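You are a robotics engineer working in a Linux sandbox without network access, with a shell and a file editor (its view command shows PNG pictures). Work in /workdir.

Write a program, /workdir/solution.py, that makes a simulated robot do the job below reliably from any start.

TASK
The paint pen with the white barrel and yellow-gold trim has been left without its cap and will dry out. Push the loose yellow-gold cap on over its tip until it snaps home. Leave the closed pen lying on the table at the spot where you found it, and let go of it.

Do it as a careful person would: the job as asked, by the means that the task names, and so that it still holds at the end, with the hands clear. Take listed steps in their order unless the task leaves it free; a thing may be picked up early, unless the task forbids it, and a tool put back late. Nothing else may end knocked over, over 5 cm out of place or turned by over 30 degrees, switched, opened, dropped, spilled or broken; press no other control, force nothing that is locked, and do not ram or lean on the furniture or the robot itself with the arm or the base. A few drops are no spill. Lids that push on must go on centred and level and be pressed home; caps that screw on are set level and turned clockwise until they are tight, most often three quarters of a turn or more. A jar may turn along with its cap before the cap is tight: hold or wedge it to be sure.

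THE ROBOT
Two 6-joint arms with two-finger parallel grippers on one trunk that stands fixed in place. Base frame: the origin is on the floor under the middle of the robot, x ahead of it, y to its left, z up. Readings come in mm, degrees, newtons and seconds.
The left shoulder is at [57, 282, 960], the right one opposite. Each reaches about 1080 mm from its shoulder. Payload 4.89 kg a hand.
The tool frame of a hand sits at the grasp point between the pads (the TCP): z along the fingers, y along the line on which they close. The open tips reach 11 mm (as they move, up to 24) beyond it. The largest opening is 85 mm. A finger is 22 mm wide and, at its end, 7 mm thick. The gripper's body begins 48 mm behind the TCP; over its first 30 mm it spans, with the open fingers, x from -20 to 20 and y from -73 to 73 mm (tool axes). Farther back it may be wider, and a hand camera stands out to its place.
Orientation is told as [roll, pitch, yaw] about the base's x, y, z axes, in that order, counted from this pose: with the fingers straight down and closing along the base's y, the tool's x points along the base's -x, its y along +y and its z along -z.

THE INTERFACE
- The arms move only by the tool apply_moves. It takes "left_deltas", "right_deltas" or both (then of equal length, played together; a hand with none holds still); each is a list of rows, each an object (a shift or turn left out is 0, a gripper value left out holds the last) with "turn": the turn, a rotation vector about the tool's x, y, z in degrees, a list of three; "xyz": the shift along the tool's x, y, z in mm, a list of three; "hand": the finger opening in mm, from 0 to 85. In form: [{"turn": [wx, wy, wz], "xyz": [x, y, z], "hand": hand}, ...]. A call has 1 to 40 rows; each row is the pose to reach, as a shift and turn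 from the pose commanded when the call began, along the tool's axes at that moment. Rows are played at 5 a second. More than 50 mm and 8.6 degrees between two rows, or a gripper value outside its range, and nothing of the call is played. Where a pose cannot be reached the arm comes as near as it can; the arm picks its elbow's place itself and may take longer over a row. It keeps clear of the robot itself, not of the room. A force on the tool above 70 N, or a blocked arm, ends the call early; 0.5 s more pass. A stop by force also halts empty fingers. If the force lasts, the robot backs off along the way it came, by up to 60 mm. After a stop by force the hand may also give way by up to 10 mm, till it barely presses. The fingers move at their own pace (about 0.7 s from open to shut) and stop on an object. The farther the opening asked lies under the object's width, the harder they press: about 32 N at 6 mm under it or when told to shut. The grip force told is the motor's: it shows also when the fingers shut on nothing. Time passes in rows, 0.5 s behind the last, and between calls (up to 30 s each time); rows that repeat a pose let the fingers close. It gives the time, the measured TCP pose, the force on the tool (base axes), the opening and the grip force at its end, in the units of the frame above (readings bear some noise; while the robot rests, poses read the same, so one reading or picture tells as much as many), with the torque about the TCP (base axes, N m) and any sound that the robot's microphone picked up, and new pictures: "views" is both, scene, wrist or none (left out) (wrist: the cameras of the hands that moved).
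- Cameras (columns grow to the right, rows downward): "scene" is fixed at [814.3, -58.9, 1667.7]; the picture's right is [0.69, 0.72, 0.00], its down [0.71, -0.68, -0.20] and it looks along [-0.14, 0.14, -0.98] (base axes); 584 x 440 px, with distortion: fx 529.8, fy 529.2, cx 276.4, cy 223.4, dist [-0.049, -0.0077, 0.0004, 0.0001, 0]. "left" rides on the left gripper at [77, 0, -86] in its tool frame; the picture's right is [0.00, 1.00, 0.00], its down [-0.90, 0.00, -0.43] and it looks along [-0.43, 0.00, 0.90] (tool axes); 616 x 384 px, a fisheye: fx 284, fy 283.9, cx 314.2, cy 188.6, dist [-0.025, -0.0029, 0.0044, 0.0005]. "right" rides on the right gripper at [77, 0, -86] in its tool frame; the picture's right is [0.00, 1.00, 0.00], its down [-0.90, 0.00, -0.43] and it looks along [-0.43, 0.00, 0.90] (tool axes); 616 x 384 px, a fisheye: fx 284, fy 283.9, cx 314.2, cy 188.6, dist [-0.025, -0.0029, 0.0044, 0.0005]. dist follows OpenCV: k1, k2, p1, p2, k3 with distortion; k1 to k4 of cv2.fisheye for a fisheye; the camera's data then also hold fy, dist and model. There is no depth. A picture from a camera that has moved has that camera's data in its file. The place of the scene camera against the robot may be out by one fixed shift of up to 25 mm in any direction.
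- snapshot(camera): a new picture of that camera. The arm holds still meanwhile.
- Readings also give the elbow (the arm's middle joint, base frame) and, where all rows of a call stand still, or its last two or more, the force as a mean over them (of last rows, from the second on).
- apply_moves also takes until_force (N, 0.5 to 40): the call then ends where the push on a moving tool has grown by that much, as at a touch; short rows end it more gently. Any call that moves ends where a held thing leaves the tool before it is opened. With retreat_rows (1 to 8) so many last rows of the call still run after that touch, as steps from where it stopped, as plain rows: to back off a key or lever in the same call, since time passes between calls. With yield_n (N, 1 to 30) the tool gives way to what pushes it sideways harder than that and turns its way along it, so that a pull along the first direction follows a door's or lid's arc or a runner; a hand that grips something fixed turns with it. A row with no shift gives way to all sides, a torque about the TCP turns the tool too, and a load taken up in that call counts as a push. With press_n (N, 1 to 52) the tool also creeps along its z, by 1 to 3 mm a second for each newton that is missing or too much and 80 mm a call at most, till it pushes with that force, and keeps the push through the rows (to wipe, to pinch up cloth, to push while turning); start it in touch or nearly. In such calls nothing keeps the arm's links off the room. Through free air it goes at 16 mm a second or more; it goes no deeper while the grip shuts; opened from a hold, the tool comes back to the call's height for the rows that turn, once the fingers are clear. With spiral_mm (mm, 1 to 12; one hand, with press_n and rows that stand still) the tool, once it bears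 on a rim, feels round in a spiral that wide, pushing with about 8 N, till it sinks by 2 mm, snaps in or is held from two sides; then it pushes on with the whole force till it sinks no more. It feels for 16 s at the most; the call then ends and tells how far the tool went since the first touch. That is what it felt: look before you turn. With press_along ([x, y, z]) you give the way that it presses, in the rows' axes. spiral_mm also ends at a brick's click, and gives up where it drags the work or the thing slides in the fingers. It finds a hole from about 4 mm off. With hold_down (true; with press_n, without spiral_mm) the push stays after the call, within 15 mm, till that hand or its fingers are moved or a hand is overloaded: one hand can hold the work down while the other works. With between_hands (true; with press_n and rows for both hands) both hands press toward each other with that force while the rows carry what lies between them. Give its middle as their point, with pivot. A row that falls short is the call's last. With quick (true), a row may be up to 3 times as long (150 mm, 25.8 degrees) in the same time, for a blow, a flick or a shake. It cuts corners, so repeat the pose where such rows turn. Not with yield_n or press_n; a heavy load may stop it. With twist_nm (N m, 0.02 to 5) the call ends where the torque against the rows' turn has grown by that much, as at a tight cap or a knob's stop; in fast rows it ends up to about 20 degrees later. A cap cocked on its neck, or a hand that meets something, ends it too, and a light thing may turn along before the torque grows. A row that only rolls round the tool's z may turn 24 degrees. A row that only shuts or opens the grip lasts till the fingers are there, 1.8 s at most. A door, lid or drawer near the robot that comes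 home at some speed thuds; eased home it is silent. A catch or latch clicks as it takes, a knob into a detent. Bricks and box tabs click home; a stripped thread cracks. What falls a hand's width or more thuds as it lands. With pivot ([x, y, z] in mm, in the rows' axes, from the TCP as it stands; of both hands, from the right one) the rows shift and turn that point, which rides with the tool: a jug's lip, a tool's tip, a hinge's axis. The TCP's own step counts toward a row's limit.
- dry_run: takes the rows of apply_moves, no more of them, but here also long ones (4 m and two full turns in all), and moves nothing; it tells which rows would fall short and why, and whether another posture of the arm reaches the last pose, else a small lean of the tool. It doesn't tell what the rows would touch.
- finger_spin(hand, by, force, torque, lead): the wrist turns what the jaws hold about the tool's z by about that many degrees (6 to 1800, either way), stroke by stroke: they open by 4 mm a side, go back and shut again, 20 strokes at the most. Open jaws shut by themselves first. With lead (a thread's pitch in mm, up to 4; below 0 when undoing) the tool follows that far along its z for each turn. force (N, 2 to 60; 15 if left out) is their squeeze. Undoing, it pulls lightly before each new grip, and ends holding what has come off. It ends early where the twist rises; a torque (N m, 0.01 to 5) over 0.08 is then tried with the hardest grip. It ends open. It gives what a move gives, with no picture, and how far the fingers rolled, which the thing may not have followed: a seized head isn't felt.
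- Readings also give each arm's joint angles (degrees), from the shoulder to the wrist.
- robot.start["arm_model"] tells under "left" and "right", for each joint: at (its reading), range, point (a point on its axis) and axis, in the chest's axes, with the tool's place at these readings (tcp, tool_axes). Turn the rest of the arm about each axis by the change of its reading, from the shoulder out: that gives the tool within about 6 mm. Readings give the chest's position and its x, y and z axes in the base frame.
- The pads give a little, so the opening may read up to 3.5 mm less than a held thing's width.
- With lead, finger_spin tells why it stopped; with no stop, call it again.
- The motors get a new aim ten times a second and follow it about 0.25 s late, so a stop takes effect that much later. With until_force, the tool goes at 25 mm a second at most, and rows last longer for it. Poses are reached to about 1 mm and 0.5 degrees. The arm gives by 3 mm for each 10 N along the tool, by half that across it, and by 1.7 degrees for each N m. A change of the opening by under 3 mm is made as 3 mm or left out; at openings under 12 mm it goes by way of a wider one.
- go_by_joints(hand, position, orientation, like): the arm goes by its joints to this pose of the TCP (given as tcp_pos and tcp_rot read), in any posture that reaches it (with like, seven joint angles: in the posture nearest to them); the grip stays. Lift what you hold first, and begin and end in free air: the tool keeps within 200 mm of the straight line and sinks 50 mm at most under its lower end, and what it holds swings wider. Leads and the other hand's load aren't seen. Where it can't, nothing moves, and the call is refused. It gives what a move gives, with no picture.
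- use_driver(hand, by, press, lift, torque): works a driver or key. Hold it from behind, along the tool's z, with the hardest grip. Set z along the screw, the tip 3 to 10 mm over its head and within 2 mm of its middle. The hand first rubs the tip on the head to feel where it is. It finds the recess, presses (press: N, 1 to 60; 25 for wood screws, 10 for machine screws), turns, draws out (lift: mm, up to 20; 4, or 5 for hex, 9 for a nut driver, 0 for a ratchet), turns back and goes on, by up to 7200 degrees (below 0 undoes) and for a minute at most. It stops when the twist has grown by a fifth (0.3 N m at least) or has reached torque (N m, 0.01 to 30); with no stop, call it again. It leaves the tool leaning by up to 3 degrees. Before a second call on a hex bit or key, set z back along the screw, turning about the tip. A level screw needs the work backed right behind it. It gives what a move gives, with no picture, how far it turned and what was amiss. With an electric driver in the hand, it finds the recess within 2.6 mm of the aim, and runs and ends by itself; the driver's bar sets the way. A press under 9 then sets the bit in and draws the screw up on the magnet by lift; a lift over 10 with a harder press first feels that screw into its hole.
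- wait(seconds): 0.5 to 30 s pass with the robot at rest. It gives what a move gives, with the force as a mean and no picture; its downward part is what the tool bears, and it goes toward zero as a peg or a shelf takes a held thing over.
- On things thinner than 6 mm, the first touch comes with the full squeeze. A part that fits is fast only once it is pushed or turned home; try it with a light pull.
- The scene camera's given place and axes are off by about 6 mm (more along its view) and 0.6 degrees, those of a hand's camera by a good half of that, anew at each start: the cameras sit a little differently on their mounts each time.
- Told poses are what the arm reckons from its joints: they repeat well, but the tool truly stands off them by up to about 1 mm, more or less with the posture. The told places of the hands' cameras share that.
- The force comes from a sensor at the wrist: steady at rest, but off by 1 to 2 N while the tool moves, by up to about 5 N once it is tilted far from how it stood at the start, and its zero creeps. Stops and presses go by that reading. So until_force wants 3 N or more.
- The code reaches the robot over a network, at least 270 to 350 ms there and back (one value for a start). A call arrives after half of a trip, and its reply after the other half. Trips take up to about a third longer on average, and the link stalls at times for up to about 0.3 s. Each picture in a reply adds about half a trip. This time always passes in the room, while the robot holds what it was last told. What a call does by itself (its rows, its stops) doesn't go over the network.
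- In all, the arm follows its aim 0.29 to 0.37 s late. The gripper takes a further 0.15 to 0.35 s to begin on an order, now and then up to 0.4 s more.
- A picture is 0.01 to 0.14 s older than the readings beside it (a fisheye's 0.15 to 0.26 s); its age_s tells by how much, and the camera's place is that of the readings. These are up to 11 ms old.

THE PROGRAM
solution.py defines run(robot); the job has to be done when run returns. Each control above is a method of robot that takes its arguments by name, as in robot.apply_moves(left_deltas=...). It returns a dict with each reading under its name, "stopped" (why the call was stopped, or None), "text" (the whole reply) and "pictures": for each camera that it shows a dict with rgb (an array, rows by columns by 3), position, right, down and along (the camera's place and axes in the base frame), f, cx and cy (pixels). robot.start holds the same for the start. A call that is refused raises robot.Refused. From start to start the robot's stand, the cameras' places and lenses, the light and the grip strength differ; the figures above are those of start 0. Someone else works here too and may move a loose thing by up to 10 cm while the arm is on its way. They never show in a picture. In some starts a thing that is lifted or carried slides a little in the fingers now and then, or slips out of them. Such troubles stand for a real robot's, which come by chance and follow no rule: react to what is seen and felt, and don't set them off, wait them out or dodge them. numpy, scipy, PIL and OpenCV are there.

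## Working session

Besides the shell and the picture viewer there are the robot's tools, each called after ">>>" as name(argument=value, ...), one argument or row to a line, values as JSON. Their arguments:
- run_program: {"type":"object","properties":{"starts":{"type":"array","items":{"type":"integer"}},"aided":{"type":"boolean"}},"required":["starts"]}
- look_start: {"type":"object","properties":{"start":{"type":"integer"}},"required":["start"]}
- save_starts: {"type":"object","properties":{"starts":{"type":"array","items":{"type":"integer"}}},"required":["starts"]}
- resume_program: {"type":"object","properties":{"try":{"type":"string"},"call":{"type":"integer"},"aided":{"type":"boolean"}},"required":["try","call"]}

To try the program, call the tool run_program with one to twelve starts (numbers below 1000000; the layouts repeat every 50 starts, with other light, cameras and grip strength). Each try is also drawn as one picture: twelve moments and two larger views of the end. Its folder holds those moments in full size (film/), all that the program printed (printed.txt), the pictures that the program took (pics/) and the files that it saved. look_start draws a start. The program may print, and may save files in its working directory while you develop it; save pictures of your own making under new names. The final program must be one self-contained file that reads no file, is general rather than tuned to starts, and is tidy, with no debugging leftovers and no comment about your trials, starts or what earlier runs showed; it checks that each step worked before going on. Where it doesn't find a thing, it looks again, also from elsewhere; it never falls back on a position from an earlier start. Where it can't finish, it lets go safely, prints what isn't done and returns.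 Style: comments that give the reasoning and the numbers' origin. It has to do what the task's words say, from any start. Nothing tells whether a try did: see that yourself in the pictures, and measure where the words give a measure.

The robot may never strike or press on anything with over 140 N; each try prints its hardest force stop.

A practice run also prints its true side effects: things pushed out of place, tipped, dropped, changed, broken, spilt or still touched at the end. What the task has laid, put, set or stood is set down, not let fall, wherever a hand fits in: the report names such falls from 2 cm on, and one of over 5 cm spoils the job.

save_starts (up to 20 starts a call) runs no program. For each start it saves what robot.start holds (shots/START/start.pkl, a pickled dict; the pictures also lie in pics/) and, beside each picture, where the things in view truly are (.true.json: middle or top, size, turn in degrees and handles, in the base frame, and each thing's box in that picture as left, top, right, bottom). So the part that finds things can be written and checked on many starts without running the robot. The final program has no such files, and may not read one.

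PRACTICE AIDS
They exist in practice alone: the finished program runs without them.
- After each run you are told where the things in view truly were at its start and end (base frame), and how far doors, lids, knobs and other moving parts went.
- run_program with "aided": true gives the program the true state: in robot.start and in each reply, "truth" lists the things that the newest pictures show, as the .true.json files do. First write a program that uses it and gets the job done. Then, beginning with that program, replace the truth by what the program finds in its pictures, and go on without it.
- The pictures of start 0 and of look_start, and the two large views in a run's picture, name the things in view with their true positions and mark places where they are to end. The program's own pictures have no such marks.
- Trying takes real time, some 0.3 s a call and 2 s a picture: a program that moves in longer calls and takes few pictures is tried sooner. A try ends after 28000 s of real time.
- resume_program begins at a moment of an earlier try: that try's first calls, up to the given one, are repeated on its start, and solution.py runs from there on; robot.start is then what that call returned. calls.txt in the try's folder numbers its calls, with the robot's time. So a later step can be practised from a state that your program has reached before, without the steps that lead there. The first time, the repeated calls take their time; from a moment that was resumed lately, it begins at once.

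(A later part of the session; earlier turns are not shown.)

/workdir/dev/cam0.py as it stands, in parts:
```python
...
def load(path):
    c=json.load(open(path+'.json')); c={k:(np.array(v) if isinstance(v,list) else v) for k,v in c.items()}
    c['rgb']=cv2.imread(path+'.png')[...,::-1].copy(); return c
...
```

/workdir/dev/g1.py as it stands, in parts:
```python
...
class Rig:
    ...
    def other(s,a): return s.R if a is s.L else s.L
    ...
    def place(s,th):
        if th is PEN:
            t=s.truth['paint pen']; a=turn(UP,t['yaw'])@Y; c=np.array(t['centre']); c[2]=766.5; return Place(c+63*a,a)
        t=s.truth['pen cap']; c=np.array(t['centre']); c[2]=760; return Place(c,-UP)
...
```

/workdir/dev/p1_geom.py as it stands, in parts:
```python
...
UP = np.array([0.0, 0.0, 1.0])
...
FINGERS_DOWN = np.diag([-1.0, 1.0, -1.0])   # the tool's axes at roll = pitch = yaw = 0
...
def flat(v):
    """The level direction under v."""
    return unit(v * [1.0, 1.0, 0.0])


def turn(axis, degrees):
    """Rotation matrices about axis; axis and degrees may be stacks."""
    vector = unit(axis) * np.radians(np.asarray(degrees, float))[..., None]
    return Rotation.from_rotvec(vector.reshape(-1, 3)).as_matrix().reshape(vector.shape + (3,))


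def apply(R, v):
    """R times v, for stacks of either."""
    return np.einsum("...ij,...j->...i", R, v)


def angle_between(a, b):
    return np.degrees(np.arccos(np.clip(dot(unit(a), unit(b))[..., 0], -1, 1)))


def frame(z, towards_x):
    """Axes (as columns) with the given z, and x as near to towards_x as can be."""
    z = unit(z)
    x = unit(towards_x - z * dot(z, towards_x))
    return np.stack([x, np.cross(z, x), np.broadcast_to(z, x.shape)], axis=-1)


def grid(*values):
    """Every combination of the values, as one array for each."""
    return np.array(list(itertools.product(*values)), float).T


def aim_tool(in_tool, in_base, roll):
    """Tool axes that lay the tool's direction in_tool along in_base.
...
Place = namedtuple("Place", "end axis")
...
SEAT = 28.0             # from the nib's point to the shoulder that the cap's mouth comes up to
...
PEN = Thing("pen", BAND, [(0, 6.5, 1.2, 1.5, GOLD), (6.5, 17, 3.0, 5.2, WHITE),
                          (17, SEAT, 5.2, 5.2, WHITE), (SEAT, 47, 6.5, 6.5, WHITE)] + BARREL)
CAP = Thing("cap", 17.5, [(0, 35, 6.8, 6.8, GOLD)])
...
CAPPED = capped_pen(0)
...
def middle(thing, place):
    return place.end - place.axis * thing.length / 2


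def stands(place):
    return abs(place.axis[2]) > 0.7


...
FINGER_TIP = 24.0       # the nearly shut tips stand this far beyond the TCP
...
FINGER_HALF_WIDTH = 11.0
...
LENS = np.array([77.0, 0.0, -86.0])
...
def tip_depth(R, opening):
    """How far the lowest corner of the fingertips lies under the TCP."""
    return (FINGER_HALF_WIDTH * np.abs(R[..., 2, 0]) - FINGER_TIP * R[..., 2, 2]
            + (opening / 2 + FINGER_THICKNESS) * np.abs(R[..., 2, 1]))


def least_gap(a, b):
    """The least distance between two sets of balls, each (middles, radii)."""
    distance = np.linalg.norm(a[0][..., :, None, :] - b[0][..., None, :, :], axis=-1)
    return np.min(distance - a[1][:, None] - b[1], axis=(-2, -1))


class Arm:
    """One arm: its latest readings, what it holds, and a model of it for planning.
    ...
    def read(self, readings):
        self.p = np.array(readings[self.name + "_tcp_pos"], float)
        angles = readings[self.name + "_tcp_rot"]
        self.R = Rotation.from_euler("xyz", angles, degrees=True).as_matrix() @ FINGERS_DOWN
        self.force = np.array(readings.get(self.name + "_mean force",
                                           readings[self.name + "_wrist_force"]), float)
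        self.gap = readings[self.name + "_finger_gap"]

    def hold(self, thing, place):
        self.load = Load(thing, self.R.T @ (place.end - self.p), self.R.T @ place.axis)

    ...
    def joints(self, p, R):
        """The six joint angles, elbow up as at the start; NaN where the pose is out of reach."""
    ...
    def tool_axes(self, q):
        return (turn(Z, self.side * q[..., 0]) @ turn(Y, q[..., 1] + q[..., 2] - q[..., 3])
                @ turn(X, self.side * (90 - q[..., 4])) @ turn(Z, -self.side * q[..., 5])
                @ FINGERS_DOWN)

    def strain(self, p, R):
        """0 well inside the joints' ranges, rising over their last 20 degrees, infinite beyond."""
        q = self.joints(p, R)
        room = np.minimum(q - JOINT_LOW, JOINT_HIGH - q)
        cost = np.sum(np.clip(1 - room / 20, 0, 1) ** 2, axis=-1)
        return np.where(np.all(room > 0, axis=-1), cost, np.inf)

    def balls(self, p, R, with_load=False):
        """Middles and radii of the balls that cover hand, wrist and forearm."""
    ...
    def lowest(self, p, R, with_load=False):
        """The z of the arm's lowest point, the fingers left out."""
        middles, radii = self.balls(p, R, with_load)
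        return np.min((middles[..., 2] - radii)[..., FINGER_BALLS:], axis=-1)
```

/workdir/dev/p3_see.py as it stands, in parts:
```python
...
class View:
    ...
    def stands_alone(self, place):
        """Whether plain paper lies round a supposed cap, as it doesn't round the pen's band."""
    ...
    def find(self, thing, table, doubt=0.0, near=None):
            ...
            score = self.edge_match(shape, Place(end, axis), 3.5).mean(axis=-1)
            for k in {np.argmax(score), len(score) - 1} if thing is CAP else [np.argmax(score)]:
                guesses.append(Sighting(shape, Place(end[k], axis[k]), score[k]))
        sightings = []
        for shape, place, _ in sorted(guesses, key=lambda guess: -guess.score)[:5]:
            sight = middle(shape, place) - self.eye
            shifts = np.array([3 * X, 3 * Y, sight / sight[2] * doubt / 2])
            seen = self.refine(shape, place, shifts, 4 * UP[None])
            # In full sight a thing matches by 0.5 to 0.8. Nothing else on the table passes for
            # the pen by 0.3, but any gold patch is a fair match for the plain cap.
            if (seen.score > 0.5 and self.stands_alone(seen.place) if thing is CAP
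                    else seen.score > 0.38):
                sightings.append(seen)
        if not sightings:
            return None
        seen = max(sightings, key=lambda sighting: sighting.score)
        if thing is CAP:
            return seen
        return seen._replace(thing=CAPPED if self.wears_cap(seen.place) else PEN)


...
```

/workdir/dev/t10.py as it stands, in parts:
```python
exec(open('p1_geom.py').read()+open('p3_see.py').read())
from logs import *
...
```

```bash
cd /workdir/dev; python - <<'EOF'
s=open('p3_see.py').read()
s=s.replace('''            # In full sight a thing matches by 0.5 to 0.8. Nothing else on the table passes for
            # the pen by 0.3, but any gold patch is a fair match for the plain cap.
            if (seen.score > 0.5 and self.stands_alone(seen.place) if thing is CAP
                    else seen.score > 0.38):
                sightings.append(seen)
''','''            # In full sight the pen matches by 0.5 to 0.75 and the cap by 0.7 to 0.9. Where a thing
            # is expected, less will do: the fingers may hide some of it.
            enough = (0.65 if thing is CAP else 0.47) - (0 if near is None else 0.12)
            if seen.score > enough and (thing is not CAP or self.stands_alone(seen.place)):
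                sightings.append(seen)
''')
open('p3_see.py','w').write(s)
EOF
cat > p2_plan.py <<'EOF'
# ---------------------------------------------------------------- planning

Grasp = namedtuple("Grasp", "p R cost handy")
PEN_PINCH = 66.0        # behind the nib: about the pen's middle, and the band stays in sight
CAP_PINCH = 26.0        # behind the mouth: about 12 mm of the cap stay in sight
STANDING_DEPTH = 14.0   # a standing cap is held this far beyond the TCP, well inside the pads
UPRIGHT_LEAN = 115.0    # held so, the pen can stand on the table with the hand clear of it


def cheapest(cost):
    best = np.argmin(cost)
    return best if np.isfinite(cost[best]) else None


def plan_vantage(arm, point, back):
    """A pose whose camera looks down on the point from about so many mm nearer the shoulder."""
    backs, height, swing = grid(range(60, 481, 30), (180, 230), (-30, 0, 30))
    outward = apply(turn(UP, swing), flat(point - arm.shoulder))
    sight = backs[:, None] * outward - height[:, None] * UP
    # Fingers that point 12 degrees past it leave the point in the picture's free upper half.
    R = frame(apply(turn(np.cross(outward, UP), 12), sight), -outward)
    p = point - sight - apply(R, LENS)
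    best = cheapest(np.abs(backs - back) / 60 + np.abs(swing) / 60 + 2 * arm.strain(p, R))
    return None if best is None else (p[best], R[best])


def plan_grasp(arm, thing, place, table, upright=False):
    """The best grasp that the arm reaches, or None; a "handy" one serves for the next step.

    The fingers close across the thing. "lean" is the angle from the fingers' direction to the
    thing's axis, towards the hand camera; "roll" turns the hand about the thing's axis. The
    things lie near the end of the arms' reach, so the hand often has to lean outward.
    """
    if stands(place):
        lean, roll = grid(range(20, 61, 5), range(-60, 61, 10))
        cost = np.abs(lean - 35) / 30 + np.abs(roll) / 120
        handy = np.ones(len(lean), bool)
    else:
        lean, roll = grid([*range(45, 140, 5), *range(-135, -40, 15)], np.arange(-30, 31, 2.5))
        handy = (np.abs(roll) <= 15) & (lean == UPRIGHT_LEAN if upright
                                        else (lean >= 55) & (lean <= 110))
        # Rolled, one fingertip meets the table early and the grip gets shallow (by 1 mm for
        # each 4 degrees), so that counts more than leaning along the thing.
        cost = (roll / 10) ** 2 + ((np.abs(lean) - 90) / 22) ** 2 + 6 * ~handy
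    in_tool = apply(turn(Y, lean), Z)
    R = aim_tool(in_tool, np.broadcast_to(place.axis, in_tool.shape), roll)
    pinch = place.end - place.axis * (CAP_PINCH if thing is CAP else PEN_PINCH)
    if stands(place):
        depth = np.full(len(lean), STANDING_DEPTH)
    else:
        depth = (table + 0.7 + tip_depth(R, 2 * thing.radius) - pinch[2]) / -R[:, 2, 2]
    p = pinch - depth[:, None] * R[..., 2]
    cost = cost + 2 * np.maximum(arm.strain(p, R), arm.strain(p + 25 * UP, R))
    best = cheapest(np.where(arm.lowest(p, R) > table + 4, cost, np.inf))
    return None if best is None else Grasp(p[best], R[best], cost[best], handy[best])


def plan_laying(arm, place, table):
    """The pose that has the arm's load lying at the place, or None."""
    roll = np.arange(-40, 41, 2.5)
    R = aim_tool(arm.load.axis, place.axis + np.zeros((len(roll), 3)), roll)
    p = place.end - apply(R, arm.load.end)
    cost = (roll / 10) ** 2 + 2 * np.maximum(arm.strain(p, R), arm.strain(p + 20 * UP, R))
    best = cheapest(np.where(arm.lowest(p, R) > table, cost, np.inf))
    return None if best is None else (p[best], R[best])


def plan_join(pen_arm, cap_arm, work_spot):
    """How to hold the parts for joining: (the pen's Place, pen hand's R, cap hand's R), or None.

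    It is done low over the table and not much nearer its edge than the things lay, so that a part
    that slips out stays on it. The nib points up a little, so that a loose cap stays on. The hands
    are rolled against each other about the pen: their cameras then see the joint from two sides,
    and against the plain table top.
    """
    heading, rise, height, nearer, aside = grid(range(-180, 180, 15), [8], (40, 55, 80),
                                                (0, 25, 50), (-50, 0, 50))
    axis = apply(turn(UP, heading) @ turn(Y, -rise), X)[:, None]
    nib = (work_spot + np.stack([-nearer, aside, height], axis=-1))[:, None] + SEAT * axis
    rolls = np.arange(-90.0, 91.0, 15.0)

    def rate(arm, direction, stations):
        R = aim_tool(arm.load.axis, direction + np.zeros((len(rolls), 3)), rolls)
        p = nib - apply(R, arm.load.end)
        sight = nib - p - apply(R, LENS)
        cost = (2 * np.max([arm.strain(p + d * axis, R) for d in stations], axis=0)
                + np.clip(angle_between(sight, -UP) - 35, 0, None) / 15
                + np.nansum(np.abs(arm.joints(p, R) - arm.joints(arm.p, arm.R)), axis=-1) / 600)
        cost[arm.lowest(p, R) < work_spot[2] + 20] = np.inf
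        return p, R, cost, np.cross(sight, axis)

    # The stations along the pen cover the approach, and the way that both arms give in the push.
    pen_p, pen_R, pen_cost, pen_plane = rate(pen_arm, axis, (10, -20))
    cap_p, cap_R, cap_cost, cap_plane = rate(cap_arm, -axis, (35, -SEAT - 40))
    crossing = angle_between(pen_plane[:, :, None], cap_plane[:, None, :])
    cost = (pen_cost[:, :, None] + cap_cost[:, None, :]
            + np.clip(np.abs(crossing - 90) - 15, 0, None) / 10
            + (height / 15 + nearer / 40 + np.abs(aside) / 100)[:, None, None])
    cost[np.abs(crossing - 90) > 45] = np.inf
    k, i, j = np.unravel_index(np.argsort(cost, axis=None)[:2000], cost.shape)
    seated = cap_arm.balls(cap_p[k, j] - (SEAT + 8) * axis[k, 0], cap_R[k, j])
    clear = least_gap(pen_arm.balls(pen_p[k, i], pen_R[k, i]), seated) > 10
    best = cheapest(np.where(clear, cost[k, i, j], np.inf))
    if best is None:
        return None
    k, i, j = k[best], i[best], j[best]
    return Place(nib[k, 0], axis[k, 0]), pen_R[k, i], cap_R[k, j]


def lowest_edge(R):
    """The middle of the shut fingertips' lowest edge (or of their face), in the tool frame."""
    return FINGER_TIP * Z - FINGER_HALF_WIDTH * np.round(np.tanh(20 * R[..., 2, :1])) * X


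def plan_press(pen_arm, press_arm, work_spot):
    """How to stand the pen on its butt and press on its cap with the other hand's shut fingers.

    Gives (the pen's Place, pen hand's R, pressing hand's R), or None.
    """
    nearer, aside = grid((0, 20, 40), range(-150, 151, 50))
    nib = (work_spot + np.stack([-nearer, aside, 0 * aside], axis=-1) + PEN.length * UP)[:, None]

    def rate(arm, R, p):
        cost = 2 * np.max([arm.strain(p + d * UP, R) for d in (-15, 25)], axis=0)
        return np.where(arm.lowest(p, R + 0 * p[..., None]) > work_spot[2] + 8, cost, np.inf)

    pen_R = aim_tool(pen_arm.load.axis, UP + np.zeros((36, 3)), np.arange(0, 360, 10))
    pen_p = nib - apply(pen_R, pen_arm.load.end)
    heading, lean = grid(range(-180, 180, 20), (0, -12, 12, -24, 24))
    press_R = turn(UP, heading) @ turn(Y, lean) @ FINGERS_DOWN
    press_p = nib - CAPPED.front * UP - apply(press_R, lowest_edge(press_R))
    cost = (rate(pen_arm, pen_R, pen_p)[:, :, None]
            + (rate(press_arm, press_R, press_p) + np.abs(lean) / 20 + np.abs(heading) / 300)[:, None]
            + (nearer / 30 + np.abs(aside) / 200)[:, None, None])
    k, i, j = np.unravel_index(np.argsort(cost, axis=None)[:3000], cost.shape)
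    clear = least_gap(pen_arm.balls(pen_p[k, i], pen_R[i]),
                      press_arm.balls(press_p[k, j] - 5 * UP, press_R[j])) > 8
    best = cheapest(np.where(clear, cost[k, i, j], np.inf))
    return None if best is None else (Place(nib[k[best], 0], UP), pen_R[i[best]], press_R[j[best]])


def plan_path(arm, other, p, R, table):
    """Poses from where the arm is to (p, R), clear of the table and the other arm, or None.

    The tool turns as it would with evenly moving joints, which is the way round that the wrist's
    range allows. The TCP goes straight, or bowed upward, backward or outward if it must.
    """
    q_from, q_to = arm.joints(arm.p, arm.R), arm.joints(p, R)
    if np.isnan(q_from + q_to).any():
        return None
    swept = Rotation.from_matrix(arm.tool_axes(np.linspace(q_from, q_to, 21)))
    degrees = np.degrees(np.max((swept[:-1].inv() * swept[1:]).magnitude())) * 20
    obstacle = other.balls(other.p, other.R, with_load=True)
    # A load is carried low, so that it doesn't fall far if it slips. An empty hand passes over
    # the standing cap.
    headroom = 12 if arm.load else CAP.length + 15
    bows = itertools.product((0, 12, 25, 50, 110), (0, 30, 80, 180), (0, 80, 200))
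    for up, back, out in sorted(bows, key=lambda bow: 2 * bow[0] + bow[1] + bow[2]):
        length = np.linalg.norm(p - arm.p) + 2 * np.linalg.norm([up, back, out])
        # Eased at both ends, the fastest row is 1.5 times the mean: 39 mm or 7.5 degrees.
        t = np.linspace(0, 1, 2 + int(max(length / 26, degrees / 5)))[:, None]
        t = t * t * (3 - 2 * t)
        ps = (arm.p + t * (p - arm.p)
              + np.sin(np.pi * t) * (up * UP - back * X - out * arm.side * Y))
        Rs = arm.tool_axes(q_from + t * (q_to - q_from))
        height = np.minimum(arm.lowest(ps, Rs, with_load=True), ps[:, 2] - tip_depth(Rs, 30))
        gap = least_gap(arm.balls(ps, Rs, with_load=True), obstacle)
        # Either end may be closer to the table or the other arm than the way between should be.
        if (np.all(np.isfinite(arm.strain(ps[1:], Rs[1:])))
                and np.all(np.abs(np.diff(arm.joints(ps, Rs), axis=0)) < 25)
                and height.min() > min(table + headroom, height[0] - 3, height[-1] - 3)
                and gap.min() > min(25, gap[0] - 3, max(gap[-1] - 3, 5))):
            return list(zip(ps[1:], Rs[1:]))
    return None


EOF
cat > t19.py <<'EOF'
exec(open('p1_geom.py').read()+open('p2_plan.py').read())
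import pickle,time
np.set_printoptions(precision=0,suppress=True)
st=pickle.load(open('/workdir/shots/0/start.pkl','rb'))
def desc(arm,p,R): return f'q{arm.joints(p,R)} low {arm.lowest(p,R)-760:.0f}'
for x,y in((871,113),(871,163),(971,113),(921,113),(921,63)):
    L,Rr=Arm('left',st),Arm('right',st)
    pen=Place(np.array([x,y+63,766.5]),Y); cap=Place(np.array([x+9,y-212,760.]),-UP); work=np.array([x+4,y-106,760.])
    print('=====',x,y)
    for arm,pt,b in((L,middle(PEN,pen),290),(Rr,cap.end,80)):
        p,R=plan_vantage(arm,pt,b); print('vantage',p+R@LENS-pt,desc(arm,p,R),plan_path(arm,L if arm is Rr else Rr,p,R,760) is not None)
    g=plan_grasp(L,PEN,pen,760); L.p,L.R=g.p,g.R; L.hold(PEN,pen); L.p=L.p+[0,50,20]
    c=plan_grasp(Rr,CAP,cap,760); Rr.p,Rr.R=c.p,c.R; Rr.hold(CAP,cap); Rr.p=Rr.p+20*UP
    t0=time.time(); pl,RP,RC=plan_join(L,Rr,work)
    pp=pl.end-RP@L.load.end; pc=pl.end+35*pl.axis-RC@Rr.load.end
    print('join',f'{time.time()-t0:.1f}s',pl.end-work,pl.axis*100,desc(L,pp,RP),desc(Rr,pc,RC))
    P=plan_path(L,Rr,pp,RP,760); print(' path',P and (len(P),max(p[2] for p,_ in P)-760),end='')
    L.p,L.R=pp,RP; P=plan_path(Rr,L,pc,RC,760); print(' path',P and (len(P),max(p[2] for p,_ in P)-760))
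    for ul in (110,115,120):
        UPRIGHT_LEAN=ul; Rr.p,Rr.R=Rr.home; Rr.load=None
        g=plan_grasp(L,CAPPED,pen,760,True); L.p,L.R=g.p,g.R; L.hold(CAPPED,pen); L.p=L.p+20*UP
        r=plan_press(L,Rr,work)
        if r is None: print(ul,'no press'); continue
        pl,RP,RC=r; pp=pl.end+8*UP-RP@L.load.end; pc=pl.end+30*UP-RC@lowest_edge(RC)
        print(ul,g.handy,f'{g.cost:.1f}','press',pl.end-work,desc(L,pp,RP),desc(Rr,pc,RC),RP[:,2]*100,RC[:,2]*100,end='')
        P=plan_path(L,Rr,pp,RP,760); print(' path',P and (len(P),round(max(p[2] for p,_ in P)-760)),end='')
        L.p,L.R=pp,RP; P=plan_path(Rr,L,pc,RC,760); print(' path',P and len(P))
EOF
python t19.py
```

```text
===== 871 113
vantage [-281.  106.  180.] q[  3.  30. 123. 224.  73.  -6.] low 156 True
vantage [-84. -33. 180.] q[ 11.  49.  70. 157.  84.  -8.] low 160 True
join 0.2s [-27.  -7.  44.] [-96. -26.  14.] q[  6.  68.  47. 128.  46.  29.] low 26 q[  14.   53.   94.  197.   73. -155.] low 43
 path (25, np.float64(58.108141808813)) path (35, np.float64(60.86913130756443))
110 True 0.8 press [   0. -100.  126.] q[ 11.  73.  55. 184.  36. 150.] low 16 q[13. 62. 24. 86. 90. 33.] low 186 [ 32. -88. -34.] [   0.    0. -100.] path (44, 75) path 13
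115 True 1.3 press [   0. -100.  126.] q[  36.   78.   40.  168.  139. -148.] low 43 q[13. 62. 24. 86. 90. 13.] low 186 [ 85.  31. -42.] [   0.    0. -100.] path (28, 79) path 29
120 True 1.9 press [   0. -100.  126.] q[  35.   75.   42.  162.  136. -144.] low 65 q[13. 62. 24. 86. 90. 13.] low 186 [ 81.  30. -50.] [   0.    0. -100.] path (27, 80) path None
===== 871 163
vantage [-286.   91.  180.] q[ -1.  29. 126. 225.  73.  -6.] low 156 True
vantage [-82. -37. 180.] q[ 14.  51.  65. 155.  84.  -8.] low 160 True
join 0.1s [-27.  -7.  44.] [-96. -26.  14.] q[  2.  65.  51. 126.  45.  25.] low 26 q[  19.   55.   89.  195.   76. -152.] low 43
 path (25, np.float64(58.108141808813)) path (35, np.float64(60.86913130756443))
110 True 0.8 press [   0. -150.  126.] q[ 11.  73.  55. 184.  36. 150.] low 16 q[13. 62. 24. 86. 90. 33.] low 186 [ 32. -88. -34.] [   0.    0. -100.] path (44, 75) path 13
115 True 1.3 press [   0. -150.  126.] q[  36.   78.   40.  168.  139. -148.] low 43 q[13. 62. 24. 86. 90. 13.] low 186 [ 85.  31. -42.] [   0.    0. -100.] path (28, 79) path 29
120 True 1.9 press [   0. -150.  126.] q[  35.   75.   42.  162.  136. -144.] low 65 q[13. 62. 24. 86. 90. 13.] low 186 [ 81.  30. -50.] [   0.    0. -100.] path (27, 80) path None
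===== 971 113
vantage [-284.   96.  180.] q[  4.  38. 107. 215.  76.  -5.] low 156 True
vantage [-85. -30. 180.] q[ 10.  63.  42. 143.  84.  -7.] low 160 True
join 0.1s [-24. -14.  44.] [-86. -50.  14.] q[  7.  76.  34. 144.  60.  54.] low 30 q[   5.   64.   69.  178.   47. -160.] low 34
 path (28, np.float64(61.4426961040449)) path (36, np.float64(59.6056028249468))
110 True 1.5 press [-20. -50. 126.] q[  7.  81.  36. 169.  33. 146.] low 21 q[ 12.  64.  28. 114.  79. -26.] low 186 [ 32. -88. -34.] [ 31.  26. -91.] path (45, 76) path 17
115 True 1.9 press [-20. -50. 126.] q[  7.  78.  40. 162.  36. 140.] low 51 q[ 12.  64.  28. 114.  79. -26.] low 186 [ 31. -85. -42.] [ 31.  26. -91.] path (43, 78) path 17
120 True 2.3 press [-20. -50. 126.] q[  7.  78.  31. 136.  34. 121.] low 65 q[ 12.  64.  28. 114.  79. -26.] low 186 [ 15. -85. -50.] [ 31.  26. -91.] path (40, 80) path 17
===== 921 113
vantage [-283.  101.  180.] q[  4.  34. 115. 219.  75.  -5.] low 156 True
vantage [-84. -31. 180.] q[ 11.  55.  58. 151.  84.  -8.] low 160 True
join 0.1s [-14. -24.  44.] [-50. -86.  14.] q[ 12.  64.  63. 170.  76.  82.] low 28 q[  1.  61.  64. 137.  38. 145.] low 43
 path (33, np.float64(59.45028506792096)) path (34, np.float64(60.86937508008964))
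110 True 0.8 press [  0.   0. 126.] q[  30.   83.   33.  170.  145. -149.] low 18 q[ 20.  64.  28. 115.  98.  19.] low 186 [ 81.  47. -34.] [ 41.   0. -91.] path (27, 77) path 26
115 True 1.3 press [  0.   0. 126.] q[  4.  70.  55. 167.  34. 136.] low 53 q[ 16.  62.  33. 117.  80. -22.] low 186 [ 31. -85. -42.] [ 31.  26. -91.] path (43, 78) path 17
120 True 1.9 press [  0.   0. 126.] q[  5.  68.  56. 160.  38. 132.] low 65 q[ 14.  66.  25. 107.  73. -43.] low 186 [ 30. -81. -50.] [ 20.  35. -91.] path (41, 80) path 17
===== 921 63
vantage [-277.  115.  180.] q[  7.  36. 112. 218.  76.  -5.] low 156 True
vantage [-86. -27. 180.] q[  7.  53.  62. 153.  84.  -8.] low 160 True
join 0.1s [-14. -24.  44.] [-50. -86.  14.] q[ 15.  66.  57. 167.  79.  85.] low 28 q[ -3.  59.  66. 133.  38. 139.] low 43
 path (33, np.float64(59.91099463097942)) path (34, np.float64(60.86937508008964))
110 True 0.9 press [  0. -50. 126.] q[ 10.  80.  39. 174.  36. 150.] low 17 q[ 11.  64.  24.  98.  84. -28.] low 187 [ 32. -88. -34.] [ 16.  13. -98.] path (44, 75) path 15
115 True 1.3 press [   0. -100.  126.] q[ 14.  82.  33. 164.  42. 148.] low 43 q[  7.  62.  28.  97.  80. -52.] low 187 [ 31. -85. -42.] [ 10.  18. -98.] path (42, 78) path 14
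120 True 1.9 press [  0.   0. 126.] q[  8.  71.  51. 160.  40. 137.] low 65 q[ 11.  60.  35. 111.  72. -47.] low 186 [ 30. -81. -50.] [ 20.  35. -91.] path (41, 80) path 16
```

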